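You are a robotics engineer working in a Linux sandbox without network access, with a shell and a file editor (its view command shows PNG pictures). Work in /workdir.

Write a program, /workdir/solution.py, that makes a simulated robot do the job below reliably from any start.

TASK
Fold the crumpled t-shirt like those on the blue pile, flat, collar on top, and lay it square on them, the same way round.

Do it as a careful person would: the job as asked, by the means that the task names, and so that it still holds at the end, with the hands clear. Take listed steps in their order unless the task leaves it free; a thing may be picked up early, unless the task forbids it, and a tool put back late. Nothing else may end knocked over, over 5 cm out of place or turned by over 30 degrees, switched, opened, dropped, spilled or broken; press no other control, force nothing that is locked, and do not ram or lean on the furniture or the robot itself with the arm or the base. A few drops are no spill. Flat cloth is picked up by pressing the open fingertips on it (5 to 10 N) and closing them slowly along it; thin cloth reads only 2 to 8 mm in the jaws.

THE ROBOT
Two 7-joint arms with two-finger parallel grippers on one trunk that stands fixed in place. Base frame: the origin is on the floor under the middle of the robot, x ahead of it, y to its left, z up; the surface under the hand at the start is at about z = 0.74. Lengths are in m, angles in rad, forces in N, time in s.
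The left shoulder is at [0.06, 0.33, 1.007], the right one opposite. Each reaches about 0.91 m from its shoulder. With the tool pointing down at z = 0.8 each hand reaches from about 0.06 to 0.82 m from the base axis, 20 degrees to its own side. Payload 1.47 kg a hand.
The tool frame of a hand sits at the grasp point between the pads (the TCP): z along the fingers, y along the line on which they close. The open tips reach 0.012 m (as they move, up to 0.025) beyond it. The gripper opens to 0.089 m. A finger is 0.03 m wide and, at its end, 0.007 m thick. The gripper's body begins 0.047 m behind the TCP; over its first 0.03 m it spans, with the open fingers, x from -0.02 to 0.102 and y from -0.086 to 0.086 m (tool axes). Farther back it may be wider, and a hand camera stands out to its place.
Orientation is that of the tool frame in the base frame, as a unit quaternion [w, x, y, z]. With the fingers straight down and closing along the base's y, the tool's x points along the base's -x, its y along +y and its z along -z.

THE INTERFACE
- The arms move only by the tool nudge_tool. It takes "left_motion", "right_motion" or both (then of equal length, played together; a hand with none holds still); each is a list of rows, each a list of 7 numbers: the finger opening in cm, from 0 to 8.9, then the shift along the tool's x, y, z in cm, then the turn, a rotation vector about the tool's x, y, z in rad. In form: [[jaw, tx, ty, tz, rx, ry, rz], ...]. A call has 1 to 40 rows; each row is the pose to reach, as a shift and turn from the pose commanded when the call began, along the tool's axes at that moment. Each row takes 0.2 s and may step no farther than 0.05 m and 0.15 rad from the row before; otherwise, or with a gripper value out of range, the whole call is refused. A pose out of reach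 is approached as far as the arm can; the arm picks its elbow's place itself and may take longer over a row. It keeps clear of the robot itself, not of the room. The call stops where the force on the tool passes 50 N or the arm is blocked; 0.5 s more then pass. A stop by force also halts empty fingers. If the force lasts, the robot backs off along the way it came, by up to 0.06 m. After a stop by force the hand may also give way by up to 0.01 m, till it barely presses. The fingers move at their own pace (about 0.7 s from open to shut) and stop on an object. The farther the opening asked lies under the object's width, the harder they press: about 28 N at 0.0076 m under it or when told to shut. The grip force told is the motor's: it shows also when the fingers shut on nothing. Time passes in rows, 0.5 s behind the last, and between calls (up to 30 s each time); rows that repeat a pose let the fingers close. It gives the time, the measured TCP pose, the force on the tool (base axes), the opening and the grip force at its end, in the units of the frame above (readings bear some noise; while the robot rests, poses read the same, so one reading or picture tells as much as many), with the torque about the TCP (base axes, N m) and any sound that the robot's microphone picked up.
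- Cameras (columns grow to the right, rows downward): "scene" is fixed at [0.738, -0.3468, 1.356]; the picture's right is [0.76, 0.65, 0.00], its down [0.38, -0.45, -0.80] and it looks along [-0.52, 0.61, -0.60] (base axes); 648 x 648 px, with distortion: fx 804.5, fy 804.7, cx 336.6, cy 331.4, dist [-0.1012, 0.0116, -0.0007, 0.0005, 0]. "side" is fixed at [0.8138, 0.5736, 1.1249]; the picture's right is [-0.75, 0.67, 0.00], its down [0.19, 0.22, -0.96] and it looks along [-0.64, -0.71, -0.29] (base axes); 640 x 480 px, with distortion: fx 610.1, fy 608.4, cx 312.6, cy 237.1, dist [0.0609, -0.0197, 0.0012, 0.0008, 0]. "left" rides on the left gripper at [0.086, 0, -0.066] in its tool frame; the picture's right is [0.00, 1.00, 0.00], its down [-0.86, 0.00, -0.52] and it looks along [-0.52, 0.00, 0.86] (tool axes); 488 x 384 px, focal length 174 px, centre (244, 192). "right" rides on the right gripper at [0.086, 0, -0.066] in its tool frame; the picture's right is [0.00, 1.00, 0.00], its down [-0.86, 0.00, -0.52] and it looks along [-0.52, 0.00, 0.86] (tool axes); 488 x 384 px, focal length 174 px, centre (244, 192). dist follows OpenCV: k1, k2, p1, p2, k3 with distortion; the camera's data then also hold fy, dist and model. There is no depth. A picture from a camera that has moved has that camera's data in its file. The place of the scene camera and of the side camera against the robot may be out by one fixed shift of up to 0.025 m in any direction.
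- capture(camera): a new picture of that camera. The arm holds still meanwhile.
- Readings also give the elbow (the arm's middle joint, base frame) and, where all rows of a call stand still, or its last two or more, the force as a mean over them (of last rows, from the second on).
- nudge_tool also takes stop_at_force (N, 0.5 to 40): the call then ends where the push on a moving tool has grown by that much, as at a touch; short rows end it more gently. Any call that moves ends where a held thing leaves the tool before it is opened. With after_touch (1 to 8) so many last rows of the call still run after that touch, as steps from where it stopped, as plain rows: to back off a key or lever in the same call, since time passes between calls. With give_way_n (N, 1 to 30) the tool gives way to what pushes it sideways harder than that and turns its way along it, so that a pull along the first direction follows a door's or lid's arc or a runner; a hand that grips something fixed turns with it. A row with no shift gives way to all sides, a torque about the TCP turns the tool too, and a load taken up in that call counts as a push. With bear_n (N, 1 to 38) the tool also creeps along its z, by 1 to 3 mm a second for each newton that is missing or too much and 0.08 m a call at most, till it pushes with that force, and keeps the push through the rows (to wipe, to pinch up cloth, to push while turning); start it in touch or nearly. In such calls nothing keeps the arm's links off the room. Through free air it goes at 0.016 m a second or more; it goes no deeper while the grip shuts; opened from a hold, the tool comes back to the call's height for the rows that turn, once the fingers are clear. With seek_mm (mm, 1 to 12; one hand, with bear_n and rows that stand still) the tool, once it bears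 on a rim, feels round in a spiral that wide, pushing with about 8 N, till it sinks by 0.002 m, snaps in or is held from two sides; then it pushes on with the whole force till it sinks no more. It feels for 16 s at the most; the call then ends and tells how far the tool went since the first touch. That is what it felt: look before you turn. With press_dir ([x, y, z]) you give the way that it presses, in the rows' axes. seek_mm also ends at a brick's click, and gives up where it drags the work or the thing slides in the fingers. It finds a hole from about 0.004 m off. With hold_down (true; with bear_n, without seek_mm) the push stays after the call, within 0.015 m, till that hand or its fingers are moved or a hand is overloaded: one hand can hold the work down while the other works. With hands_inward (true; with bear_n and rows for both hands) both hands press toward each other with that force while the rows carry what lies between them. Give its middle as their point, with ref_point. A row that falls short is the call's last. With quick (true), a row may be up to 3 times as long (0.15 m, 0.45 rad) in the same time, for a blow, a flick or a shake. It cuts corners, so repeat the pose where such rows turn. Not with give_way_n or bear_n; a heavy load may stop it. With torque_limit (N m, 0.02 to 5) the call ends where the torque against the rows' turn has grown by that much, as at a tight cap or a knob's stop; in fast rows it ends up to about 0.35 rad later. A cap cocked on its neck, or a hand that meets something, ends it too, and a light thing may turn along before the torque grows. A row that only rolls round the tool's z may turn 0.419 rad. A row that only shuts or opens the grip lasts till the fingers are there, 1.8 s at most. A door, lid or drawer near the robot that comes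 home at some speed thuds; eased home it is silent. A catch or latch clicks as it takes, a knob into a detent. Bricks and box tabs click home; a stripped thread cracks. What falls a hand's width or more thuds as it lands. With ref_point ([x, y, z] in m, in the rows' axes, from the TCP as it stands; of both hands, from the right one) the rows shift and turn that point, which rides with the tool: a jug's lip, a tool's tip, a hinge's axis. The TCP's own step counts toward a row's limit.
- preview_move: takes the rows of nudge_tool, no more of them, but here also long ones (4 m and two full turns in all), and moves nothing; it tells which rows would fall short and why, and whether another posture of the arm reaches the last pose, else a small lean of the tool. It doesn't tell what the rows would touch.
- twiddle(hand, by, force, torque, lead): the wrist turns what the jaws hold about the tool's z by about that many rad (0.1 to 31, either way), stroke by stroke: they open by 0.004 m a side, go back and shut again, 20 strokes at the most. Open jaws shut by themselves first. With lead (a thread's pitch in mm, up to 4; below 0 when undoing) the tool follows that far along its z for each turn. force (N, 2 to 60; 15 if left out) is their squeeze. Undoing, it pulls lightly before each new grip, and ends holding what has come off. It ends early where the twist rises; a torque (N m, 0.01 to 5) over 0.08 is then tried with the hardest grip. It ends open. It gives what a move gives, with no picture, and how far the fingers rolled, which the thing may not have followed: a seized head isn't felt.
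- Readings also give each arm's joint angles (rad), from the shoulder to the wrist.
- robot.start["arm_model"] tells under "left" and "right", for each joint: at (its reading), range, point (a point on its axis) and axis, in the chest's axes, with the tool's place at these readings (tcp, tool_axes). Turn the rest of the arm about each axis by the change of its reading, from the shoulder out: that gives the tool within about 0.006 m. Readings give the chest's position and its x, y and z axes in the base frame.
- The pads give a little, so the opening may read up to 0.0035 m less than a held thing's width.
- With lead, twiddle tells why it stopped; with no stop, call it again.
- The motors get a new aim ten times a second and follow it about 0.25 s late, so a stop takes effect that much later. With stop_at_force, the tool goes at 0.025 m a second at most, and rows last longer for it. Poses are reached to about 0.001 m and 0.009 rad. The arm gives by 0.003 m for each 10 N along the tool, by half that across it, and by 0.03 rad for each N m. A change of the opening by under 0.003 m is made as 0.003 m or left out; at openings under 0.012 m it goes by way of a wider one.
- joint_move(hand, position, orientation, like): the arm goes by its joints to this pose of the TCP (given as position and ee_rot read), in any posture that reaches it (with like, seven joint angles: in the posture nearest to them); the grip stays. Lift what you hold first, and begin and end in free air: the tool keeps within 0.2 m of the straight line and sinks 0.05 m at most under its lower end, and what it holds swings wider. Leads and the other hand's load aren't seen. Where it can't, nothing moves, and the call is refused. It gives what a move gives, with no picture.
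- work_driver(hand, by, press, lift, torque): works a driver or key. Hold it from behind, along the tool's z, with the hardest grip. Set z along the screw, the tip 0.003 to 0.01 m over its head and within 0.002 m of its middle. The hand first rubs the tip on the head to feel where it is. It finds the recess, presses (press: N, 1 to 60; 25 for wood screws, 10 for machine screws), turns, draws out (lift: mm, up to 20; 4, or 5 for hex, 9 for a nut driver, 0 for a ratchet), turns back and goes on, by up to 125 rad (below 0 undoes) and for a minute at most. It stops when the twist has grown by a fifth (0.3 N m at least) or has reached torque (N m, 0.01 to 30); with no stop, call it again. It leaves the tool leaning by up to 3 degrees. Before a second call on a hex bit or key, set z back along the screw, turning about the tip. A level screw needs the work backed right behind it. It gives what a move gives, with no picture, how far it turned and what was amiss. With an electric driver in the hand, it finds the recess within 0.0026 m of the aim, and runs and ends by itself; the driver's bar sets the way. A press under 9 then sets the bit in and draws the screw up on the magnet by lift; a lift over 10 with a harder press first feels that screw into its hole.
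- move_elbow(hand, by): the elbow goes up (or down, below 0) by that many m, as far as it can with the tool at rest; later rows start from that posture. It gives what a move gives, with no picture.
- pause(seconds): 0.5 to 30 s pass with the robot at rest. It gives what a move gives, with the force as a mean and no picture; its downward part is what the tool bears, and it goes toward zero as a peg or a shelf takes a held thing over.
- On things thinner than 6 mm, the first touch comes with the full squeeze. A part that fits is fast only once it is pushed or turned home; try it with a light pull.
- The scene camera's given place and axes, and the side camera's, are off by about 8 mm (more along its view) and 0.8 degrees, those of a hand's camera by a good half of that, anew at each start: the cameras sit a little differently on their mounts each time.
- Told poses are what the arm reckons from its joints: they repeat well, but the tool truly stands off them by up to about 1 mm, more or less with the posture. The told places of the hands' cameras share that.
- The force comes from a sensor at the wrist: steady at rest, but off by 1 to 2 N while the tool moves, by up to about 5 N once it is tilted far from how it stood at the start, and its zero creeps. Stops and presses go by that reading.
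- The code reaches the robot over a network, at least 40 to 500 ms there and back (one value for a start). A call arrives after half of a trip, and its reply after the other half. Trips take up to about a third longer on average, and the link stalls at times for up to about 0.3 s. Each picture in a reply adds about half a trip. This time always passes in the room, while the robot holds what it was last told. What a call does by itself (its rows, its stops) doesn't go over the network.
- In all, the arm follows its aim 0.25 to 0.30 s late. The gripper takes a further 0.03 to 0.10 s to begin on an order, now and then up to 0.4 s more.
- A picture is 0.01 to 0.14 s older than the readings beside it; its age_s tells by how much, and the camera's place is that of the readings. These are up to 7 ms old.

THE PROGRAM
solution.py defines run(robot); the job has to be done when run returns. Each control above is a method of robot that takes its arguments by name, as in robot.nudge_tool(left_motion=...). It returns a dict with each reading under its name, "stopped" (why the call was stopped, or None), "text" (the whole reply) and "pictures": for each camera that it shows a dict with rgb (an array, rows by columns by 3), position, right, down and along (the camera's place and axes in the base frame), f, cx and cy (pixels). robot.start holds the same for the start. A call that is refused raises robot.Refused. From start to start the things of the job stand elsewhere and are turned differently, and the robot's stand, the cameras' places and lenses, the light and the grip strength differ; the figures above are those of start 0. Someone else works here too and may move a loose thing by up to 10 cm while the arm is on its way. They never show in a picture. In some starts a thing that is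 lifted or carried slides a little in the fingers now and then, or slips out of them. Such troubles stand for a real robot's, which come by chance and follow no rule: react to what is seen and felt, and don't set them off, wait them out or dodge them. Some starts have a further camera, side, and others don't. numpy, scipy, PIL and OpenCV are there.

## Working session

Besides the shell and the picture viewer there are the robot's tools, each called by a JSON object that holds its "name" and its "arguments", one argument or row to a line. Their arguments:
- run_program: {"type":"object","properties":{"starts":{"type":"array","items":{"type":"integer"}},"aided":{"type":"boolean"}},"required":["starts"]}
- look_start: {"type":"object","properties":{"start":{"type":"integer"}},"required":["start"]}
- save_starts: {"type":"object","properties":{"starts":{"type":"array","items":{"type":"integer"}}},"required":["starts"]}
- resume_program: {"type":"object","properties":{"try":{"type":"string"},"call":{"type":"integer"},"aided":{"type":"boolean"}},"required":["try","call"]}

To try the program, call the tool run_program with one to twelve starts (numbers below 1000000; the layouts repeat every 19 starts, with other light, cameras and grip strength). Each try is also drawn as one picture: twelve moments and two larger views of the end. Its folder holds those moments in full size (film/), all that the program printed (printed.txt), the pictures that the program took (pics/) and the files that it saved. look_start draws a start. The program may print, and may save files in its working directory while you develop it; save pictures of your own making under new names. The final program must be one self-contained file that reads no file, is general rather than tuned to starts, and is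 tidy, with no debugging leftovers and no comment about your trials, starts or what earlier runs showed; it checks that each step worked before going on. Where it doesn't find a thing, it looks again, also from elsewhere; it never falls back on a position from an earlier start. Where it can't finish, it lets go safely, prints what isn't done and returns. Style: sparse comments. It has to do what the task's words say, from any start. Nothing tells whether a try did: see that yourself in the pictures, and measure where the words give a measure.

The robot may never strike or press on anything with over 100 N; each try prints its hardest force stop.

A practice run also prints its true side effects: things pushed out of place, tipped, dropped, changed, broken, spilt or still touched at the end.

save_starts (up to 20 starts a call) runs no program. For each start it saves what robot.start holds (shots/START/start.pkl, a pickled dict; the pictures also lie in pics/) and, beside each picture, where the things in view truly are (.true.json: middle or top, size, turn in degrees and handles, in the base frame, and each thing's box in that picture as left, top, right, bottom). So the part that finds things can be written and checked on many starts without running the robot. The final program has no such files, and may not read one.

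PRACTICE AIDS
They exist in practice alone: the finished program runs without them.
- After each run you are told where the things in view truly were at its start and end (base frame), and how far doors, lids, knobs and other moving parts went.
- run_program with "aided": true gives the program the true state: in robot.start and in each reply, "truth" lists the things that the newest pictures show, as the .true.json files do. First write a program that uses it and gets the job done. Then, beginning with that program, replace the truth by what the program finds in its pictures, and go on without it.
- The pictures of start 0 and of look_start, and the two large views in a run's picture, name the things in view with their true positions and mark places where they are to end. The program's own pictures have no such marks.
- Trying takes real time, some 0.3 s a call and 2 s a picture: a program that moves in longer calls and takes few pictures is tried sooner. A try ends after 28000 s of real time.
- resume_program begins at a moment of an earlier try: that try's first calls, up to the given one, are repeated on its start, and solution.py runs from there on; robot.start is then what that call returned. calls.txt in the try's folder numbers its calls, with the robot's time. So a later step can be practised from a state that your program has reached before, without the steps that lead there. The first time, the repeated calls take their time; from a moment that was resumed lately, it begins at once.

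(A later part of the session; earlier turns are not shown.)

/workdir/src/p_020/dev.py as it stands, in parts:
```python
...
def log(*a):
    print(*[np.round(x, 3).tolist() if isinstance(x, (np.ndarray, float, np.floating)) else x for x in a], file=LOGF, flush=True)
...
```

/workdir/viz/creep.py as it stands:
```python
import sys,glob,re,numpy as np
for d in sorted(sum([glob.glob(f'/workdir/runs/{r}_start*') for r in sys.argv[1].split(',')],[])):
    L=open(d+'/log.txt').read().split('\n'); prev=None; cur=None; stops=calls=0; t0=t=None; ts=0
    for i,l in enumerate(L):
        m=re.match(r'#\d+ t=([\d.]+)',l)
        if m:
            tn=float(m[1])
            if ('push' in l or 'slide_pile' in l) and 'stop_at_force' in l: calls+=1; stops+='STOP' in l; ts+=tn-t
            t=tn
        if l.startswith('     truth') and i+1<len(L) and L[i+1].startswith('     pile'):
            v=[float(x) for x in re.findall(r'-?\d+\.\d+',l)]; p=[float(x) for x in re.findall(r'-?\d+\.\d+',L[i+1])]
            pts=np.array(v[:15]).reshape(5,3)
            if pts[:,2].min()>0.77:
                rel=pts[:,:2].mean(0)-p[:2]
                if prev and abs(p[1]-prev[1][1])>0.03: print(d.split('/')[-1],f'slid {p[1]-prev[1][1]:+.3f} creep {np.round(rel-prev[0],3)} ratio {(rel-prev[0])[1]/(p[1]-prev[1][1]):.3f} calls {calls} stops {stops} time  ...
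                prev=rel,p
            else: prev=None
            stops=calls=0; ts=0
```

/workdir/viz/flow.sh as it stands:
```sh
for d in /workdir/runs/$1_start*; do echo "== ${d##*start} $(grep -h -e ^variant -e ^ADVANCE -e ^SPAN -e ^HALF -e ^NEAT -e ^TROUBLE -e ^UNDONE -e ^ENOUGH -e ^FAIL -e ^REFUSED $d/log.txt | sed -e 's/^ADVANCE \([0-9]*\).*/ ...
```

{"name": "run_program", "arguments": {
  "starts": [1832,1852,1873,1897,1914,1931,1944,1959,1980,2012,2021,2036],
  "aided": true
}}

```text
start 1832: the program ran to its end; ended at 581 s after 229 calls; force stops 0; side effects: none; picture: runs/021_start1832/film.png
truly, at the start (base frame, m): blue t-shirt middle [0.47, -0.309, 0.787], its own corners (two of the hem, then the upper outer ends) [[0.546, -0.348, 0.741], [0.526, -0.3, 0.741], [0.436, -0.189, 0.741], [0.54, -0.237, 0.741]], the middle of its top edge [0.49, -0.301, 0.838], 12% lying open; folded blue t-shirt middle [0.454, -0.724, 0.769], turned -89.0 degrees; folded blue t-shirt middle [0.471, -0.719, 0.749], turned -91.0 degrees
truly, at the end (base frame, m): blue t-shirt middle [0.437, -0.702, 0.785], its own corners (two of the hem, then the upper outer ends) [[0.586, -0.629, 0.78], [0.569, -0.783, 0.781], [0.48, -0.665, 0.793], [0.497, -0.701, 0.78]], the middle of its top edge [0.625, -0.736, 0.781], 31% lying open
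truly, parts that move: brown kit box lid flap turns from 90 (shut) to 0 (open) degrees: 0 at the start, 0 to 0 on the way, 0 at the end
Trouble: the fold across the shirt is out of true
Trouble: stopped in row 4 (left hand): the held thing left the tool; the commanded pose is now the measured one
Trouble: the controller broke the call off; the robot may have moved

start 1852: the program ran to its end; ended at 588 s after 233 calls; force stops 0; side effects: none; picture: runs/021_start1852/film.png
truly, at the start (base frame, m): blue t-shirt middle [0.436, -0.358, 0.787], its own corners (two of the hem, then the upper outer ends) [[0.517, -0.383, 0.741], [0.489, -0.34, 0.741], [0.383, -0.245, 0.741], [0.494, -0.275, 0.741]], the middle of its top edge [0.454, -0.347, 0.838], 12% lying open
truly, at the end (base frame, m): blue t-shirt middle [0.43, -0.097, 0.773], its own corners (two of the hem, then the upper outer ends) [[0.398, -0.163, 0.742], [0.431, -0.034, 0.742], [0.427, -0.126, 0.741], [0.282, -0.183, 0.741]], the middle of its top edge [0.453, -0.114, 0.791], 16% lying open
Trouble: the controller broke the call off; the robot may have moved
Trouble: a pinch caught no cloth
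Trouble: stopped in row 9 (right hand): the held thing left the tool; the commanded pose is now the measured one

start 1873: the program ran to its end; ended at 628 s after 243 calls; force stops 0; side effects: none; picture: runs/021_start1873/film.png
truly, at the start (base frame, m): blue t-shirt middle [0.46, -0.259, 0.787], its own corners (two of the hem, then the upper outer ends) [[0.523, -0.316, 0.741], [0.516, -0.265, 0.741], [0.459, -0.134, 0.741], [0.547, -0.208, 0.741]], the middle of its top edge [0.481, -0.257, 0.838], 12% lying open; folded blue t-shirt middle [0.454, -0.674, 0.769], turned -89.0 degrees; folded blue t-shirt middle [0.471, -0.669, 0.749], turned -91.0 degrees
truly, at the end (base frame, m): blue t-shirt middle [0.582, 0.016, 0.747], its own corners (two of the hem, then the upper outer ends) [[0.76, -0.378, 0.751], [0.479, -0.071, 0.742], [0.766, 0.352, 0.745], [0.284, -0.122, 0.75]], the middle of its top edge [0.443, 0.22, 0.742], 60% lying open
truly, parts that move: brown kit box lid flap turns from 90 (shut) to 0 (open) degrees: 0 at the start, 0 to 0 on the way, 0 at the end
Trouble: the controller broke the call off; the robot may have moved
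Trouble: a pinch caught no cloth
Trouble: stopped in row 7 (right hand): the held thing left the tool; the commanded pose is now the measured one

start 1897: the program ran to its end; ended at 599 s after 257 calls; force stops 0; side effects: none; picture: runs/021_start1897/film.png
truly, at the start (base frame, m): blue t-shirt middle [0.448, -0.16, 0.787], its own corners (two of the hem, then the upper outer ends) [[0.512, -0.216, 0.741], [0.504, -0.165, 0.741], [0.445, -0.035, 0.741], [0.534, -0.107, 0.741]], the middle of its top edge [0.469, -0.157, 0.838], 12% lying open; folded blue t-shirt middle [0.404, -0.674, 0.769], turned -89.0 degrees; folded blue t-shirt middle [0.421, -0.669, 0.749], turned -91.0 degrees
truly, at the end (base frame, m): blue t-shirt middle [0.539, -0.02, 0.749], its own corners (two of the hem, then the upper outer ends) [[0.558, 0.15, 0.75], [0.693, 0.352, 0.764], [0.293, 0.108, 0.741], [0.715, -0.369, 0.747]], the middle of its top edge [0.405, -0.227, 0.742], 61% lying open
truly, parts that move: brown kit box lid flap turns from 90 (shut) to 0 (open) degrees: 0 at the start, 0 to 0 on the way, 0 at the end
Trouble: the controller broke the call off; the robot may have moved
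Trouble: a pinch caught no cloth

start 1914: the program ran to its end; ended at 708 s after 272 calls; force stops 0; side effects: none; picture: runs/021_start1914/film.png
truly, at the start (base frame, m): blue t-shirt middle [0.516, -0.257, 0.787], its own corners (two of the hem, then the upper outer ends) [[0.589, -0.3, 0.741], [0.572, -0.252, 0.741], [0.491, -0.134, 0.741], [0.591, -0.189, 0.741]], the middle of its top edge [0.536, -0.25, 0.838], 12% lying open; folded blue t-shirt middle [0.504, -0.674, 0.769], turned -89.0 degrees; folded blue t-shirt middle [0.521, -0.669, 0.749], turned -91.0 degrees
truly, at the end (base frame, m): blue t-shirt middle [0.465, -0.661, 0.79], its own corners (two of the hem, then the upper outer ends) [[0.541, -0.659, 0.788], [0.612, -0.736, 0.782], [0.532, -0.62, 0.793], [0.522, -0.688, 0.781]], the middle of its top edge [0.666, -0.669, 0.781], 31% lying open
Trouble: the controller broke the call off; the robot may have moved
Trouble: a pinch caught no cloth

start 1931: the program ran to its end; ended at 562 s after 244 calls; force stops 0; side effects: none; picture: runs/021_start1931/film.png
truly, at the start (base frame, m): blue t-shirt middle [0.387, -0.222, 0.787], its own corners (two of the hem, then the upper outer ends) [[0.458, -0.268, 0.741], [0.443, -0.219, 0.741], [0.366, -0.099, 0.741], [0.465, -0.157, 0.741]], the middle of its top edge [0.407, -0.216, 0.838], 12% lying open; folded blue t-shirt middle [0.454, -0.674, 0.769], turned -89.0 degrees; folded blue t-shirt middle [0.471, -0.669, 0.749], turned -91.0 degrees
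truly, at the end (base frame, m): blue t-shirt middle [0.579, 0.008, 0.749], its own corners (two of the hem, then the upper outer ends) [[0.75, -0.378, 0.742], [0.459, -0.047, 0.743], [0.767, 0.368, 0.743], [0.29, -0.14, 0.748]], the middle of its top edge [0.457, 0.197, 0.746], 55% lying open
Trouble: the controller broke the call off; the robot may have moved
Trouble: a pinch caught no cloth
Trouble: stopped in row 7 (right hand): the held thing left the tool; the commanded pose is now the measured one

start 1944: the program ran to its end; ended at 584 s after 259 calls; force stops 0; side effects: none; picture: runs/021_start1944/film.png
truly, at the start (base frame, m): blue t-shirt middle [0.447, -0.18, 0.787], its own corners (two of the hem, then the upper outer ends) [[0.511, -0.236, 0.741], [0.503, -0.185, 0.741], [0.444, -0.055, 0.741], [0.533, -0.127, 0.741]], the middle of its top edge [0.468, -0.177, 0.838], 12% lying open; folded blue t-shirt middle [0.504, -0.624, 0.769], turned -89.0 degrees; folded blue t-shirt middle [0.521, -0.619, 0.749], turned -91.0 degrees
truly, at the end (base frame, m): blue t-shirt middle [0.625, -0.009, 0.746], its own corners (two of the hem, then the upper outer ends) [[0.784, 0.394, 0.742], [0.477, 0.084, 0.76], [0.789, -0.373, 0.744], [0.335, 0.151, 0.742]], the middle of its top edge [0.458, -0.207, 0.742], 64% lying open; folded blue t-shirt middle [0.518, -0.626, 0.749], turned -91.0 degrees; folded blue t-shirt middle [0.501, -0.638, 0.769], turned -90.0 degrees
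Trouble: the controller broke the call off; the robot may have moved
Trouble: a pinch caught no cloth

start 1959: the program ran to its end; ended at 598 s after 221 calls; force stops 0; side effects: none; picture: runs/021_start1959/film.png
truly, at the start (base frame, m): blue t-shirt middle [0.397, -0.071, 0.787], its own corners (two of the hem, then the upper outer ends) [[0.468, -0.117, 0.741], [0.453, -0.068, 0.741], [0.377, 0.053, 0.741], [0.475, -0.006, 0.741]], the middle of its top edge [0.417, -0.065, 0.838], 12% lying open; folded blue t-shirt middle [0.404, -0.524, 0.769], turned -89.0 degrees
truly, at the end (base frame, m): blue t-shirt middle [0.368, 0.341, 0.749], its own corners (two of the hem, then the upper outer ends) [[0.425, 0.581, 0.742], [0.481, 0.135, 0.745], [0.424, 0.109, 0.741], [0.443, 0.574, 0.741]], the middle of its top edge [0.561, 0.344, 0.743], 47% lying open
Trouble: the controller broke the call off; the robot may have moved
Trouble: a pinch caught no cloth
Trouble: the fold across the shirt is out of true

start 1980: the program ran to its end; ended at 580 s after 252 calls; force stops 0; side effects: none; picture: runs/021_start1980/film.png
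truly, at the start (base frame, m): blue t-shirt middle [0.593, -0.148, 0.787], its own corners (two of the hem, then the upper outer ends) [[0.649, -0.212, 0.741], [0.648, -0.16, 0.741], [0.607, -0.024, 0.741], [0.685, -0.107, 0.741]], the middle of its top edge [0.614, -0.148, 0.838], 12% lying open
truly, at the end (base frame, m): blue t-shirt middle [0.647, -0.015, 0.745], its own corners (two of the hem, then the upper outer ends) [[0.819, 0.404, 0.747], [0.517, 0.073, 0.753], [0.803, -0.403, 0.754], [0.334, 0.134, 0.743]], the middle of its top edge [0.474, -0.219, 0.742], 69% lying open; folded blue t-shirt middle [0.552, -0.582, 0.769], turned -89.0 degrees; folded blue t-shirt middle [0.567, -0.577, 0.749], turned -91.0 degrees
Trouble: the controller broke the call off; the robot may have moved
Trouble: a pinch caught no cloth
Trouble: stopped in row 11 (right hand): the held thing left the tool; the commanded pose is now the measured one
Trouble: stopped in row 7 (right hand): the held thing left the tool; the commanded pose is now the measured one

start 2012: the program ran to its end; ended at 617 s after 253 calls; force stops 0; side effects: shirt pile was pushed out of place; picture: runs/021_start2012/film.png
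truly, at the start (base frame, m): blue t-shirt middle [0.349, 0.5, 0.787], its own corners (two of the hem, then the upper outer ends) [[0.402, 0.433, 0.741], [0.403, 0.485, 0.741], [0.369, 0.623, 0.741], [0.443, 0.536, 0.741]], the middle of its top edge [0.37, 0.499, 0.838], 12% lying open; folded blue t-shirt middle [0.404, -0.024, 0.769], turned -89.0 degrees; folded blue t-shirt middle [0.421, -0.019, 0.749], turned -91.0 degrees
truly, at the end (base frame, m): blue t-shirt middle [0.63, 0.329, 0.751], its own corners (two of the hem, then the upper outer ends) [[0.73, 0.099, 0.789], [0.736, -0.047, 0.748], [0.324, 0.275, 0.747], [0.655, 0.559, 0.749]], the middle of its top edge [0.528, 0.581, 0.742], 54% lying open; folded blue t-shirt middle [0.406, -0.186, 0.769], turned -88.0 degrees; folded blue t-shirt middle [0.423, -0.182, 0.749], turned -91.0 degrees
Trouble: stopped in row 8 (left hand): the held thing left the tool; the commanded pose is now the measured one
Trouble: stopped in row 1 (right hand): the held thing left the tool; the commanded pose is now the measured one

start 2021: the program ran to its end; ended at 745 s after 284 calls; force stops 0; side effects: none; picture: runs/021_start2021/film.png
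truly, at the start (base frame, m): blue t-shirt middle [0.48, -0.046, 0.787], its own corners (two of the hem, then the upper outer ends) [[0.551, -0.093, 0.741], [0.536, -0.043, 0.741], [0.461, 0.078, 0.741], [0.558, 0.018, 0.741]], the middle of its top edge [0.5, -0.04, 0.838], 12% lying open; folded blue t-shirt middle [0.454, -0.474, 0.769], turned -89.0 degrees; folded blue t-shirt middle [0.471, -0.469, 0.749], turned -91.0 degrees
truly, at the end (base frame, m): blue t-shirt middle [0.432, -0.459, 0.786], its own corners (two of the hem, then the upper outer ends) [[0.557, -0.375, 0.782], [0.538, -0.502, 0.79], [0.481, -0.437, 0.789], [0.491, -0.467, 0.78]], the middle of its top edge [0.624, -0.483, 0.781], 31% lying open; folded blue t-shirt middle [0.452, -0.486, 0.769], turned -90.0 degrees
Trouble: a pinch caught no cloth
Trouble: stopped in row 6 (right hand): the held thing left the tool; the commanded pose is now the measured one

start 2036: the program ran to its end; ended at 531 s after 227 calls; force stops 0; side effects: none; picture: runs/021_start2036/film.png
truly, at the start (base frame, m): blue t-shirt middle [0.546, 0.077, 0.787], its own corners (two of the hem, then the upper outer ends) [[0.622, 0.04, 0.741], [0.601, 0.087, 0.741], [0.511, 0.197, 0.741], [0.615, 0.15, 0.741]], the middle of its top edge [0.566, 0.085, 0.838], 12% lying open; folded blue t-shirt middle [0.554, -0.374, 0.769], turned -89.0 degrees; folded blue t-shirt middle [0.571, -0.369, 0.749], turned -91.0 degrees
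truly, at the end (base frame, m): blue t-shirt middle [0.524, -0.377, 0.789], its own corners (two of the hem, then the upper outer ends) [[0.651, -0.303, 0.781], [0.638, -0.428, 0.784], [0.562, -0.337, 0.793], [0.588, -0.382, 0.781]], the middle of its top edge [0.713, -0.401, 0.781], 32% lying open; folded blue t-shirt middle [0.548, -0.382, 0.769], turned -90.0 degrees
Trouble: the fold across the shirt is out of true
```

```bash
cd /workdir; sh viz/flow.sh 021 | cut -c1-700; grep -h -B3 -A4 "controller broke" runs/021_start1852/log.txt runs/021_start1944/log.txt | cut -c1-220 | head -40
```

```text
== 1832 v 0 1.0 |25 sp0.738 |72 the fold across the shirt is out of true) [stack, halved_frame] |167 Slipped( 4 (left hand)) [spread, move, follow, play] |206 sp0.526 sp0.713 |284 sp0.701 |337 HALF 0.358 -0.018 HALF 0.357 -0.012 REFUSED nudge_tool push<slide_pile<bring_pile_home the controller broke the call off; the robot may have moved Refused(the controller broke the call off; the robot may have moved) [bring_pile_home, slide_pile, push, follow, play] NEAT True  [-0.006, 0.019]  [0.005, 0.001] print [-0.006, 0.011] -0.04 0.004 UNDONE [] 
== 1852 v 1 1.0 |28 sp0.724 |83 HALF 0.361 0.033 HALF 0.361 0.033 REFUSED nudge_tool push<slide_pile<bring_pile_home the controller broke the call off; the robot may have moved Refused(the controller broke the call off; the robot may have moved) [bring_pile_home, slide_pile, push, follow, play] NEAT True  [-0.009, 0.007]  [0.004, 0.005] print [-0.004, 0.016] 0.025 0.005 |320 a pinch caught no cloth) [untangle, pinch] |348 sp0.538 sp0.619 |436 sp0.703 |493 sp0.718 |551 Slipped( 9 (right hand)) [untangle, hang, follow, play] |587 ENOUGH 
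== 1873 v 2 0.65 |28 sp0.715 |80 HALF 0.355 0.033 HALF 0.354 0.027 REFUSED nudge_tool push<slide_pile<bring_pile_home the controller broke the call off; the robot may have moved Refused(the controller broke the call off; the robot may have moved) [bring_pile_home, slide_pile, push, follow, play] NEAT True  [-0.018, -0.007]  [0.021, 0.014] print [-0.009, -0.007] -0.01 0.005 |328 a pinch caught no cloth) [untangle, pinch] |358 sp0.54 sp0.636 |444 sp0.714 |504 Slipped( 7 (right hand)) [untangle, hang, follow, play] |540 sp0.543 sp0.689 |628 ENOUGH 
== 1897 v 3 1.0 |24 sp0.739 |71 HALF 0.359 0.008 HALF 0.359 0.01 REFUSED nudge_tool push<slide_pile<bring_pile_home the controller broke the call off; the robot may have moved Refused(the controller broke the call off; the robot may have moved) [bring_pile_home, slide_pile, push, follow, play] NEAT False  [-0.006, 0.026]  [-0.008, 0.001] print [0.001, 0.008] -0.03 0.004 |301 a pinch caught no cloth) [untangle, pinch] |325 sp0.536 sp0.729 |400 sp0.665 |448 sp0.693 |497 sp0.713 |548 sp0.679 |599 ENOUGH 
== 1914 v 4 1.0 |26 sp0.731 |78 sp0.746 |131 HALF 0.354 -0.018 HALF 0.354 -0.017 REFUSED nudge_tool push<slide_pile<bring_pile_home the controller broke the call off; the robot may have moved Refused(the controller broke the call off; the robot may have moved) [bring_pile_home, slide_pile, push, follow, play] NEAT False  [-0.008, 0.024]  [0.01, 0.004] print [-0.003, 0.018] -0.065 0.005 |363 a pinch caught no cloth) [untangle, pinch] |389 sp0.662 sp0.663 |456 sp0.688 |506 HALF 0.363 -0.013 HALF 0.363 -0.015 NEAT True  [-0.01, 0.02]  [0.017, 0.004] print [-0.003, 0.004] -0.015 0.005 UNDONE [] 
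== 1931 v 5 0.65 |23 sp0.744 |73 HALF 0.355 0.031 HALF 0.355 0.039 REFUSED nudge_tool push<slide_pile<bring_pile_home the controller broke the call off; the robot may have moved Refused(the controller broke the call off; the robot may have moved) [bring_pile_home, slide_pile, push, follow, play] NEAT True  [-0.006, -0.003]  [-0.002, 0.019] print [-0.001, -0.015] -0.04 0.005 |304 a pinch caught no cloth) [untangle, pinch] |328 sp0.546 sp0.683 |400 sp0.687 |451 Slipped( 7 (right hand)) [untangle, hang, follow, play] |484 sp0.549 sp0.69 |562 ENOUGH 
== 1944 v 6 1.0 |24 sp0.728 |75 HALF 0.359 0.006 HALF 0.359 0.007 REFUSED nudge_tool push<slide_pile<bring_pile_home the controller broke the call off; the robot may have moved Refused(the controller broke the call off; the robot may have moved) [bring_pile_home, slide_pile, push, follow, play] NEAT True  [-0.015, 0.015]  [-0.0, 0.002] print [-0.002, 0.002] -0.02 0.005 |301 a pinch caught no cloth) [untangle, pinch] |327 sp0.538 sp0.611 |406 sp0.545 sp0.617 |486 sp0.756 |536 sp0.714 |584 ENOUGH 
== 1959 v 7 1.0 |28 sp0.727 |82 HALF 0.359 0.009 HALF 0.36 0.01 REFUSED nudge_tool push<slide_pile<bring_pile_home the controller broke the call off; the robot may have moved Refused(the controller broke the call off; the robot may have moved) [bring_pile_home, slide_pile, push, follow, play] NEAT True  [-0.008, 0.02]  [-0.007, -0.002] print [0.002, 0.01] -0.01 0.005 |324 a pinch caught no cloth) [untangle, pinch] |353 sp0.535 sp0.623 |440 sp0.734 |507 the fold across the shirt is out of true) [stack, halved_frame] |597 ENOUGH 
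== 1980 v 8 0.65 |25 sp0.709 |65 HALF 0.358 0.004 HALF 0.358 0.003 REFUSED nudge_tool push<slide_pile<bring_pile_home the controller broke the call off; the robot may have moved Refused(the controller broke the call off; the robot may have moved) [bring_pile_home, slide_pile, push, follow, play] NEAT True  [-0.012, 0.017]  [0.005, 0.012] print [-0.005, -0.01] -0.03 0.004 |281 a pinch caught no cloth) [untangle, pinch] |310 Slipped( 11 (right hand)) [untangle, hang, follow, play] REFUSED joint_move rest<put_down<recover it found no way there; nothing moved |337 sp0.477 sp0.701 |419 Slipped( 7 (right hand)) [untangle, hang, follow, play] |455 sp0.609 sp0.712 |531 sp0.751 |580 ENOUGH 
== 2012 v 9 1.0 |28 REFUSED joint_move look_closely<loose_end<advance it found no way there; nothing moved sp0.721 |111 sp0.709 |169 sp0.765 Slipped( 8 (left hand)) [untangle, lay, move, follow] REFUSED joint_move put_down<recover<persist it found no way there; nothing moved |248 sp0.701 sp0.708 |340 sp0.675 |403 Slipped( 1 (right hand)) [untangle, catch, grip, play] |469 sp0.516 sp0.688 |558 sp0.716 |616 ENOUGH 
== 2021 v 10 1.0 |29 sp0.72 |84 HALF 0.359 0.017 HALF 0.36 0.017 NEAT True  [-0.012, 0.02]  [0.005, 0.009] print [-0.003, -0.006] 0.0 0.004 |278 a pinch caught no cloth) [untangle, pinch] |306 sp0.544 sp0.689 Slipped( 6 (right hand)) [untangle, lay, move, follow] |407 sp0.639 sp0.703 |491 sp0.709 |547 HALF 0.368 0.007 HALF 0.368 0.015 NEAT True  [-0.001, 0.01]  [-0.004, 0.006] print [0.006, 0.007] 0.03 0.005 UNDONE [] 
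== 2036 v 11 0.65 |22 sp0.72 |68 sp0.746 |117 sp0.696 |170 sp0.73 |219 sp0.751 |274 the fold across the shirt is out of true) [stack, halved_frame] |360 HALF 0.363 -0.004 HALF 0.362 0.005 NEAT True  [-0.012, 0.012]  [0.02, 0.016] print [-0.005, -0.013] -0.025 0.004 UNDONE [] 
     right [0.453, 0.012, 0.813]  F [0.3, -0.3, 0.2] jaw 0.089 [0.7, 0.4, 0.0, 2.0, -0.1, 0.8, -0.8]
#99 t=251.3 real=2236 nudge2 push<slide_pile<bring_pile_home {} 
     right [0.454, 0.013, 0.766]  F [0.2, 0.1, 0.2] jaw 0.089 [0.7, 0.5, 0.0, 2.0, -0.1, 0.7, -0.8]
REFUSED nudge_tool push<slide_pile<bring_pile_home the controller broke the call off; the robot may have moved
TROUBLE Refused('the controller broke the call off; the robot may have moved') ['bring_pile_home', 'slide_pile', 'push', 'follow', 'play']
#100 t=270.0 real=2772 nudge1 release<put_down<recover {} 
     left [0.269, 0.7, 1.2]  F [0.0, -0.1, -0.2] jaw 0.05 [-1.1, -0.1, -0.0, 1.5, 0.0, 1.8, -0.6]
     right [0.457, -0.372, 0.764] ERR=0.385 F [-4.0, 0.7, 19.8] jaw 0.051 [0.1, 0.2, -0.2, 2.5, -0.1, 0.4, -1.6]
#101 t=271.8 real=2800 nudge4 release<put_down<recover {} STOP stopped in row 4 (right hand): the held thing left the tool; the commanded pose is now the measured one
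--
     right [0.506, 0.069, 0.813]  F [0.7, 0.0, 0.3] jaw 0.089 [0.7, 0.6, 0.0, 1.6, -0.1, 1.0, -0.8]
#96 t=236.3 real=2422 nudge2 push<slide_pile<bring_pile_home {} 
     right [0.505, 0.069, 0.765]  F [0.5, -0.3, 0.2] jaw 0.089 [0.7, 0.7, 0.0, 1.6, -0.1, 0.9, -0.8]
REFUSED nudge_tool push<slide_pile<bring_pile_home the controller broke the call off; the robot may have moved
TROUBLE Refused('the controller broke the call off; the robot may have moved') ['bring_pile_home', 'slide_pile', 'push', 'follow', 'play']
#97 t=254.5 real=2953 nudge1 release<put_down<recover {} 
     left [0.27, 0.7, 1.2]  F [-0.4, -0.4, 0.1] jaw 0.05 [-1.0, -0.1, -0.0, 1.5, -0.0, 1.8, -0.6]
     right [0.509, -0.315, 0.764] ERR=0.383 F [-3.5, 0.5, 17.6] jaw 0.051 [0.2, 0.3, -0.1, 2.3, -0.1, 0.5, -1.4]
#98 t=256.1 real=2983 nudge4 release<put_down<recover {} STOP stopped in row 4 (right hand): the held thing left the tool; the commanded pose is now the measured one
```

```bash
cd /workdir; N=2 RES=0.00145 python3 viz/end.py 021 end 6; python3 viz/creep.py 021
```

```text
1832 corners [[-17.2, -11.1], [15.5, -12.2], [15.3, 16.7], [-16.1, 17.3]] neck [18.2  0.7] top 0.812 open 0.31 []
1852 corners [[-18.1, -10.1], [15.1, -11.5], [13.5, 17.6], [-16.2, 18.0]] neck [17.1  3.2] top 0.81 open 0.3 []
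1873 corners [[-20.2, 11.7], [-18.3, -14.3], [14.5, -13.9], [13.4, 14.9]] neck [15.9  0.9] top 0.814 open 0.3 []
1897 corners [[-14.1, 18.1], [-17.3, -12.4], [15.2, -12.7], [14.3, 16.8]] neck [17.   1.9] top 0.817 open 0.3 []
1914 corners [[-16.5, 17.9], [-17.0, -11.1], [14.3, -12.2], [14.9, 16.0]] neck [17.6  3. ] top 0.813 open 0.31 []
1914 corners [[-18.6, 16.8], [-17.5, -12.8], [15.1, -12.9], [13.7, 16.8]] neck [16.6  1.8] top 0.821 open 0.31 []
1931 corners [[-16.6, 14.5], [-17.1, -15.0], [15.0, -15.0], [13.9, 15.7]] neck [16.9 -0.7] top 0.824 open 0.31 []
1944 corners [[-16.1, 17.6], [-18.0, -12.3], [14.3, -13.1], [13.3, 16.6]] neck [16.   1.7] top 0.812 open 0.3 []
1959 corners [[-16.7, 17.9], [-17.6, -11.9], [14.4, -12.7], [14.2, 17.2]] neck [16.6  1.6] top 0.811 open 0.3 []
1980 corners [[-17.9, 15.2], [-17.6, -14.1], [14.9, -14.2], [13.1, 14.4]] neck [16.1  0.3] top 0.818 open 0.3 []
2021 corners [[-15.8, 17.5], [-18.5, -13.4], [15.0, -14.2], [13.4, 15.3]] neck [16.5  0.5] top 0.815 open 0.31 []
2021 corners [[-18.0, -12.4], [15.7, -10.6], [15.0, 16.9], [-17.4, 18.8]] neck [17.2  0.3] top 0.812 open 0.31 []
2036 corners [[-18.4, 15.8], [-17.6, -15.0], [15.8, -13.0], [13.7, 16.2]] neck [16.5 -1.9] top 0.811 open 0.32 []
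021_start1832 slid -0.572 creep [ 0.003 -0.01 ] ratio 0.018 calls 1 stops 0 time 26
021_start1852 slid -0.575 creep [ 0.002 -0.006] ratio 0.010 calls 1 stops 0 time 26
021_start1873 slid -0.559 creep [ 0.001 -0.027] ratio 0.048 calls 1 stops 0 time 26
021_start1897 slid -0.572 creep [ 0.001 -0.013] ratio 0.022 calls 1 stops 0 time 26
021_start1914 slid -0.526 creep [ 0.001 -0.007] ratio 0.013 calls 1 stops 0 time 24
021_start1914 slid -0.525 creep [-0.    -0.017] ratio 0.032 calls 2 stops 1 time 25
021_start1931 slid -0.561 creep [ 0.001 -0.028] ratio 0.051 calls 2 stops 1 time 27
021_start1944 slid -0.477 creep [ 0.002 -0.014] ratio 0.029 calls 2 stops 1 time 23
021_start1959 slid -0.444 creep [ 0.001 -0.006] ratio 0.013 calls 1 stops 0 time 21
021_start1980 slid -0.385 creep [ 0.    -0.016] ratio 0.041 calls 1 stops 0 time 19
021_start2021 slid -0.357 creep [ 0.001 -0.017] ratio 0.047 calls 2 stops 1 time 19
021_start2021 slid -0.359 creep [ 0.    -0.001] ratio 0.003 calls 1 stops 0 time 18
021_start2036 slid -0.187 creep [ 0.    -0.013] ratio 0.070 calls 1 stops 0 time 11
```

View /workdir/viz/a.png

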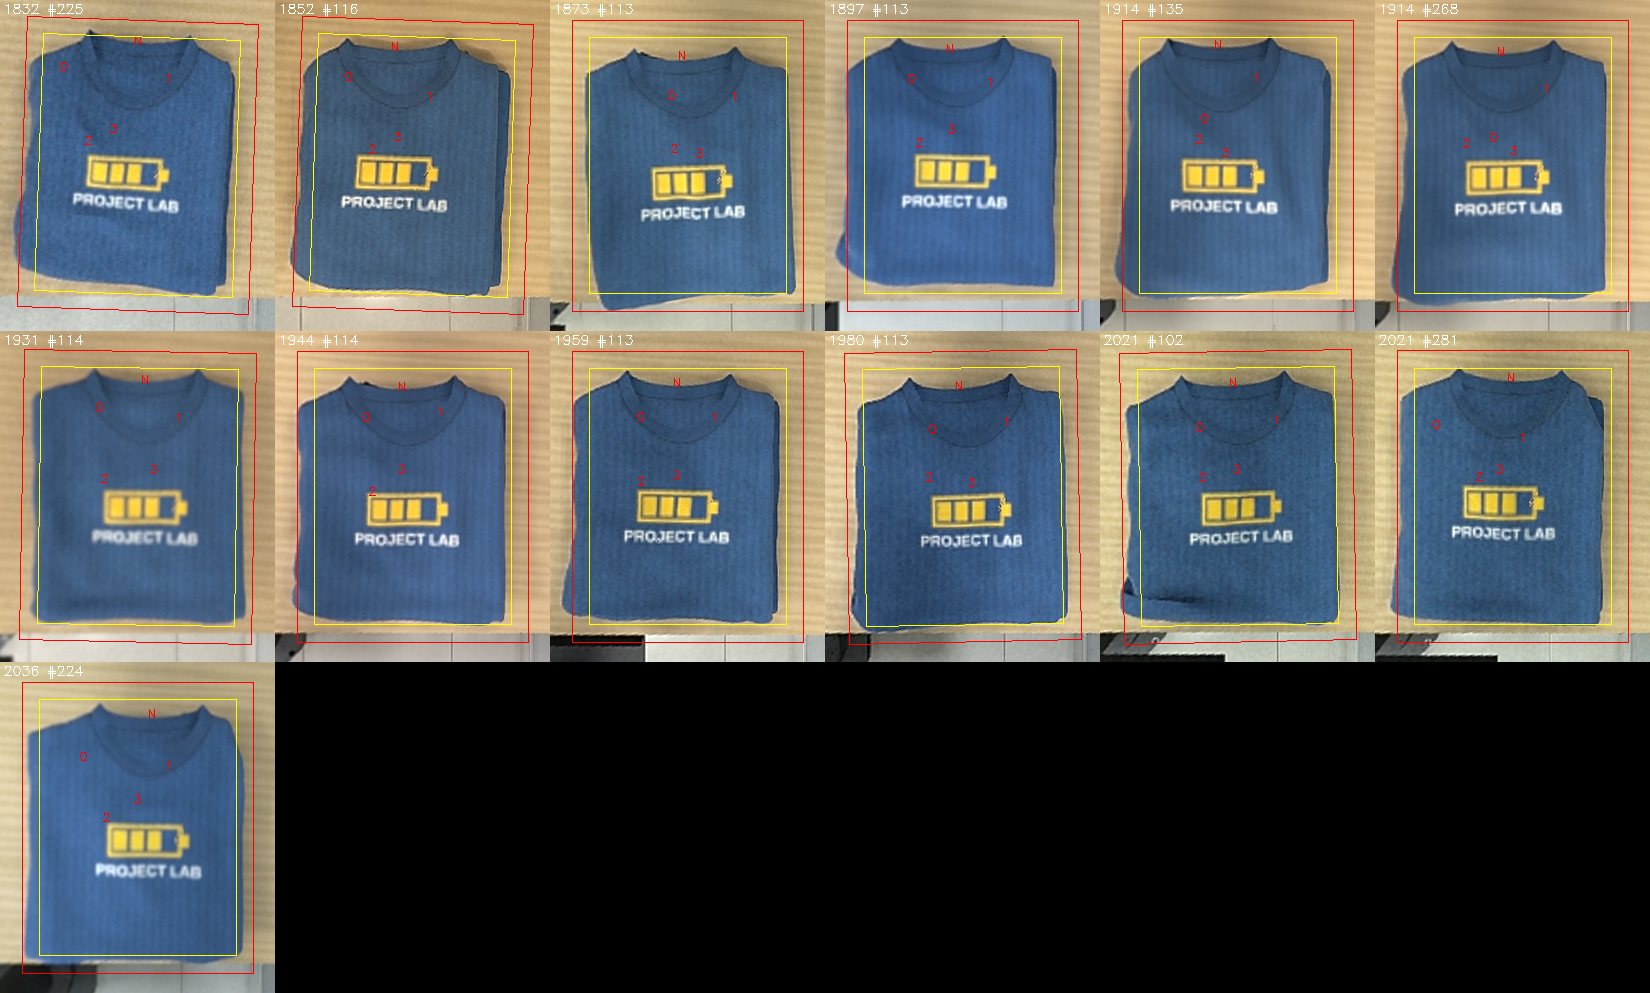

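```bash
cd /workdir; grep -h -A22 "REFUSED nudge" runs/021_start1852/log.txt | cut -c1-200; for d in runs/021_start* runs/020_start*; do echo ${d##*start} $(grep -h -B3 -e "nudge.* push.*stop_at_force" -e "REFUSED nudge" $d/log.txt | grep -e '^#' -e REFUSED | grep push | sed -e 's/^#[0-9]* //' -e 's/ push.*stop_at_force.*/ P/' -e 's/ push.*//' -e 's/nudge//' -e 's/real=/r/' | tr '\n' ';') | cut -c1-330; done; grep -i -h -B1 -A2 "broke" runs/021_start1852/calls.txt | cut -c1-300
```

```text
REFUSED nudge_tool push<slide_pile<bring_pile_home the controller broke the call off; the robot may have moved
TROUBLE Refused('the controller broke the call off; the robot may have moved') ['bring_pile_home', 'slide_pile', 'push', 'follow', 'play']
#100 t=270.0 real=2772 nudge1 release<put_down<recover {} 
     left [0.269, 0.7, 1.2]  F [0.0, -0.1, -0.2] jaw 0.05 [-1.1, -0.1, -0.0, 1.5, 0.0, 1.8, -0.6]
     right [0.457, -0.372, 0.764] ERR=0.385 F [-4.0, 0.7, 19.8] jaw 0.051 [0.1, 0.2, -0.2, 2.5, -0.1, 0.4, -1.6]
#101 t=271.8 real=2800 nudge4 release<put_down<recover {} STOP stopped in row 4 (right hand): the held thing left the tool; the commanded pose is now the measured one
     left [0.27, 0.699, 1.361]  F [0.1, -0.2, -0.3] jaw 0.05 [-1.0, -0.1, -0.0, 1.1, -0.0, 1.8, -0.6]
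     right [0.455, -0.368, 0.914]  F [0.1, -0.2, 0.0] jaw 0.048 [0.1, -0.2, -0.2, 2.4, -0.1, 0.9, -1.5]
#102 t=272.7 real=2804 nudge1 release<put_down<recover {} 
     left [0.269, 0.7, 1.36]  F [0.1, -0.3, 0.0] jaw 0.05 [-1.0, -0.1, -0.0, 1.1, -0.0, 1.8, -0.6]
     right [0.457, -0.369, 0.923]  F [0.1, -0.4, 0.0] jaw 0.048 [0.1, -0.2, -0.2, 2.4, -0.1, 1.0, -1.6]
#103 t=274.0 real=2806 joint0 rest<put_down<recover {'hand': 'left'} 
     left [0.27, 0.7, 1.2]  F [0.4, -0.1, -0.1] jaw 0.05 [-1.0, -0.1, -0.1, 1.5, -0.0, 1.8, -0.6]
#104 t=276.7 real=2809 joint0 rest<put_down<recover {'hand': 'right'} 
     right [0.45, -0.4, 1.201]  F [0.3, -0.3, -0.1] jaw 0.048 [-0.1, -0.2, -0.0, 1.6, -0.0, 1.8, -0.2]
#105 t=280.3 real=2813 joint0 view_pile<find_pile<slide_pile {'hand': 'right'} 
     right [0.449, -0.144, 1.16]  F [0.0, 0.1, -0.1] jaw 0.048 [0.3, -0.0, 0.2, 1.5, -0.1, 1.7, 2.1]
#106 capture right view_pile<find_pile<slide_pile
     truth [[0.572, -0.45, 0.781], [0.545, -0.569, 0.785], [0.466, -0.485, 0.8], [0.485, -0.521, 0.781]] [0.616, -0.516, 0.781] 0.31 0.81 None None
#107 capture right view_pile<find_pile<slide_pile
     truth [[0.572, -0.45, 0.781], [0.545, -0.569, 0.785], [0.466, -0.485, 0.8], [0.485, -0.521, 0.781]] [0.616, -0.516, 0.781] 0.31 0.81 None None
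#108 capture right view_pile<find_pile<slide_pile
     truth [[0.572, -0.45, 0.781], [0.545, -0.569, 0.785], [0.466, -0.485, 0.8], [0.485, -0.521, 0.781]] [0.616, -0.516, 0.781] 0.31 0.81 None None
1832 t=425.6 r4351 2;t=450.1 r4415 30 P;t=503.4 r4839 2;REFUSED _tool;t=543.1 r5391 2;t=569.1 r5573 32 P;
1852 t=172.4 r1601 2;t=193.8 r1651 30 P;t=197.9 r1667 5 P;t=251.3 r2236 2;REFUSED _tool;t=288.3 r2824 2;t=314.5 r3167 32 P;
1873 t=175.2 r1529 2;t=199.3 r1588 30 P;t=254.7 r2185 2;REFUSED _tool;t=296.1 r2742 2;t=321.9 r2957 32 P;
1897 t=161.0 r1445 2;t=185.5 r1510 31 P;t=235.0 r2010 2;REFUSED _tool;t=270.0 r2613 2;t=295.9 r3006 32 P;
1914 t=220.5 r2183 2;t=243.2 r2231 28 P;t=295.7 r2729 2;REFUSED _tool;t=333.4 r3319 2;t=357.7 r3531 30 P;t=594.3 r5545 2;t=617.4 r5589 29 P;t=670.4 r5868 2;t=688.2 r6074 30 P;t=695.7 r6181 9 P;
1931 t=162.4 r1638 2;t=186.4 r1698 30 P;t=239.4 r2202 2;REFUSED _tool;t=272.1 r2756 2;t=292.6 r2937 32 P;t=298.7 r3091 7 P;
1944 t=159.2 r1832 2;t=179.9 r1888 26 P;t=236.3 r2422 2;REFUSED _tool;t=272.2 r3012 2;t=291.2 r3139 28 P;t=295.4 r3272 5 P;
1959 t=179.0 r1663 2;t=198.7 r1712 24 P;t=256.2 r2276 2;REFUSED _tool;t=297.1 r2870 2;t=318.3 r3013 26 P;
1980 t=151.9 r1773 2;t=169.1 r1814 21 P;t=221.6 r2302 2;REFUSED _tool;t=256.9 r2864 2;t=275.7 r2950 23 P;
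2012 t=37.3 r44 2;t=46.1 r59 10 P;
2021 t=180.5 r1749 2;t=196.7 r1788 20 P;t=253.7 r2296 2;t=269.1 r2774 22 P;t=272.9 r2864 4 P;t=642.1 r5949 2;t=658.5 r5968 20 P;t=713.4 r6171 2;t=731.1 r6321 22 P;
2036 t=443.1 r4468 2;t=452.4 r4492 11 P;t=507.9 r4909 2;t=518.8 r5162 13 P;
1613 t=35.7 r51 2;t=44.2 r67 10 P;t=252.4 r1875 2;t=258.3 r1889 7 P;t=321.4 r2290 2;t=327.0 r2371 7 P;t=339.9 r2409 2;t=348.2 r2617 10 P;
1615 t=165.6 r1526 2;t=175.0 r1550 11 P;t=234.1 r1937 2;t=243.1 r2122 11 P;t=254.9 r2148 2;t=258.0 r2170 3 P;
1635 t=204.2 r2063 2;t=212.2 r2078 10 P;t=271.5 r2555 2;t=278.9 r2725 9 P;
1655 t=166.5 r1545 2;t=185.9 r1587 24 P;t=246.7 r2062 2;t=265.7 r2488 23 P;t=276.4 r2509 2;t=280.0 r2545 4 P;
1676 t=179.3 r1559 2;t=196.7 r1596 21 P;t=258.5 r2011 2;t=275.4 r2375 21 P;
1696 t=307.7 r2820 2;t=313.3 r2839 7 P;t=374.7 r3331 2;t=381.2 r3438 8 P;
1718 t=239.7 r2149 2;t=264.2 r2204 30 P;t=321.7 r2699 2;t=339.3 r3139 30 P;t=344.7 r3269 9 P;t=347.8 r3323 4 P;
1738 t=449.6 r3869 2;t=474.0 r3916 30 P;t=533.7 r4352 2;t=548.5 r4582 30 P;t=554.4 r4652 12 P;t=559.5 r4714 6 P;t=570.1 r4727 2;t=573.4 r4752 4 P;
1758 t=154.0 r1486 2;t=170.7 r1515 21 P;t=228.3 r1979 2;t=244.6 r2312 20 P;
1779 t=191.8 r1574 2;t=216.3 r1626 30 P;t=280.4 r2067 2;t=299.8 r2499 30 P;t=305.9 r2632 7 P;t=319.1 r2653 2;t=322.6 r2690 4 P;
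1802 t=388.7 r3569 2;t=413.4 r3607 31 P;t=477.9 r4010 2;t=496.0 r4367 30 P;t=503.6 r4473 9 P;
1823 t=173.5 r1598 2;t=186.6 r1624 16 P;t=251.1 r2083 2;t=263.5 r2348 15 P;t=275.6 r2367 2;t=279.5 r2400 4 P;t=289.3 r2439 2;t=292.7 r2465 4 P;
```

```bash
cd /workdir; python3 viz/open.py 021 8 x; python3 - <<'E'
import re,glob
for d in sorted(glob.glob('runs/021_start*')):
    L=open(d+'/log.txt').read().split('\n'); prev=0; worst=[]
    for i,l in enumerate(L):
        m=re.match(r'#(\d+) t=([\d.]+) real=(\d+) (\S+) (\S+)',l)
        if m:
            if 'push' not in l and 'put_down' not in l: worst.append((int(m[3])-prev,m[4],m[5][:22]))
            prev=int(m[3])
        if 'STOP' in l and 'left the tool' in l and 'put_down' not in l:
            hand='right' if 'right hand' in l else 'left'
            pre=[x for x in L[max(0,i-14):i+3] if x.strip().startswith(hand)]
            print(d[-4:],l.split(' STOP')[0][:60], '| z,jaw,F', [(re.search(r', ([\d.]+)\] ',x)[1],re.search(r'jaw ([\d.]+)',x)[1],re.search(r'F (\[.*?\])',x)[1]) for x in pre[-3:]])
    print('   slowest',sorted(worst)[-2:])
E
```

```text
1832 #80 t=188.9 real=1718 nudge18 spread<advance<persist {} | z,jaw,F [('0.771', '0.04', '[0.1, 0.2, 0.1]'), ('0.768', '0.006', '[-2.6, 0.4, 9.6]'), ('0.895', '0.0', '[-0.3, 0.1, 0.2]')]
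   slowest [(182, 'nudge4', 'pinch<take<spread'), (184, 'nudge4', 'pinch<take<spread')]
1852 #228 t=579.1 real=5580 nudge9 hang<untangle<advance {'quick' | z,jaw,F [('0.768', '0.005', '[0.6, 0.2, 4.7]'), ('1.146', '0.005', '[0.6, -0.1, -0.9]'), ('1.645', '0.0', '[1.8, -0.5, -0.3]')]
   slowest [(150, 'nudge4', 'pinch<untangle<advance'), (180, 'nudge4', 'pinch<take<stack')]
1873 #198 t=532.2 real=4810 nudge9 hang<untangle<advance {'quick' | z,jaw,F [('0.767', '0.004', '[-0.4, -0.9, 6.1]'), ('1.148', '0.004', '[0.2, -0.1, -0.9]'), ('1.553', '0.0', '[-0.6, 0.0, -0.2]')]
   slowest [(143, 'nudge4', 'pinch<untangle<advance'), (220, 'nudge4', 'pinch<take<stack')]
   slowest [(164, 'nudge4', 'pinch<take<halve'), (202, 'nudge4', 'pinch<untangle<advance')]
   slowest [(146, 'nudge4', 'pinch<take<stack'), (160, 'nudge4', 'pinch<untangle<advance')]
1931 #199 t=476.4 real=5009 nudge10 hang<untangle<advance {'quick | z,jaw,F [('0.768', '0.005', '[-0.6, -0.5, 6.1]'), ('1.147', '0.005', '[0.0, 0.5, -0.8]'), ('1.526', '0.0', '[-0.6, 0.3, -1.5]')]
   slowest [(156, 'nudge4', 'pinch<take<stack'), (163, 'nudge4', 'pinch<untangle<advance')]
   slowest [(160, 'nudge4', 'pinch<untangle<advance'), (169, 'nudge4', 'pinch<take<spread')]
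   slowest [(162, 'nudge4', 'pinch<untangle<advance'), (176, 'nudge4', 'pinch<take<stack')]
1980 #134 t=329.4 real=3331 nudge11 hang<untangle<advance {'quick | z,jaw,F [('0.813', '0.007', '[-0.6, -0.2, 6.0]'), ('1.148', '0.007', '[-0.4, 0.2, -1.1]'), ('1.66', '0.0', '[-1.6, -0.4, 0.8]')]
1980 #189 t=448.5 real=4645 nudge10 hang<untangle<advance {'quick | z,jaw,F [('0.767', '0.005', '[-1.1, -0.9, 6.8]'), ('1.147', '0.004', '[-0.4, 0.3, -0.4]'), ('1.516', '0.0', '[-0.3, 0.2, 0.3]')]
   slowest [(157, 'nudge4', 'pinch<untangle<advance'), (159, 'nudge4', 'pinch<take<stack')]
2012 #88 t=228.2 real=2083 nudge19 lay<untangle<advance {} | z,jaw,F [('1.3', '0.003', '[0.1, -1.1, -0.8]'), ('1.145', '0.0', '[0.4, 0.1, -0.6]')]
2012 #176 t=447.7 real=4243 nudge1 catch<untangle<advance {} | z,jaw,F [('0.982', '0.089', '[0.8, 2.3, -0.5]'), ('0.969', '0.089', '[0.7, 2.1, -0.8]'), ('0.97', '0.005', '[0.9, 2.5, -1.0]')]
   slowest [(152, 'nudge4', 'pinch<untangle<advance'), (199, 'nudge4', 'pinch<untangle<advance')]
2021 #151 t=383.7 real=3920 nudge19 lay<untangle<advance {} | z,jaw,F [('0.994', '0.002', '[-0.1, 0.4, 0.3]'), ('1.3', '0.002', '[0.0, -0.1, -0.7]'), ('1.176', '0.0', '[-0.5, 0.3, 0.2]')]
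   slowest [(171, 'nudge4', 'pinch<untangle<advance'), (221, 'nudge4', 'pinch<take<spread')]
   slowest [(150, 'nudge4', 'pinch<take<spread'), (150, 'nudge4', 'pinch<untangle<advance')]
```

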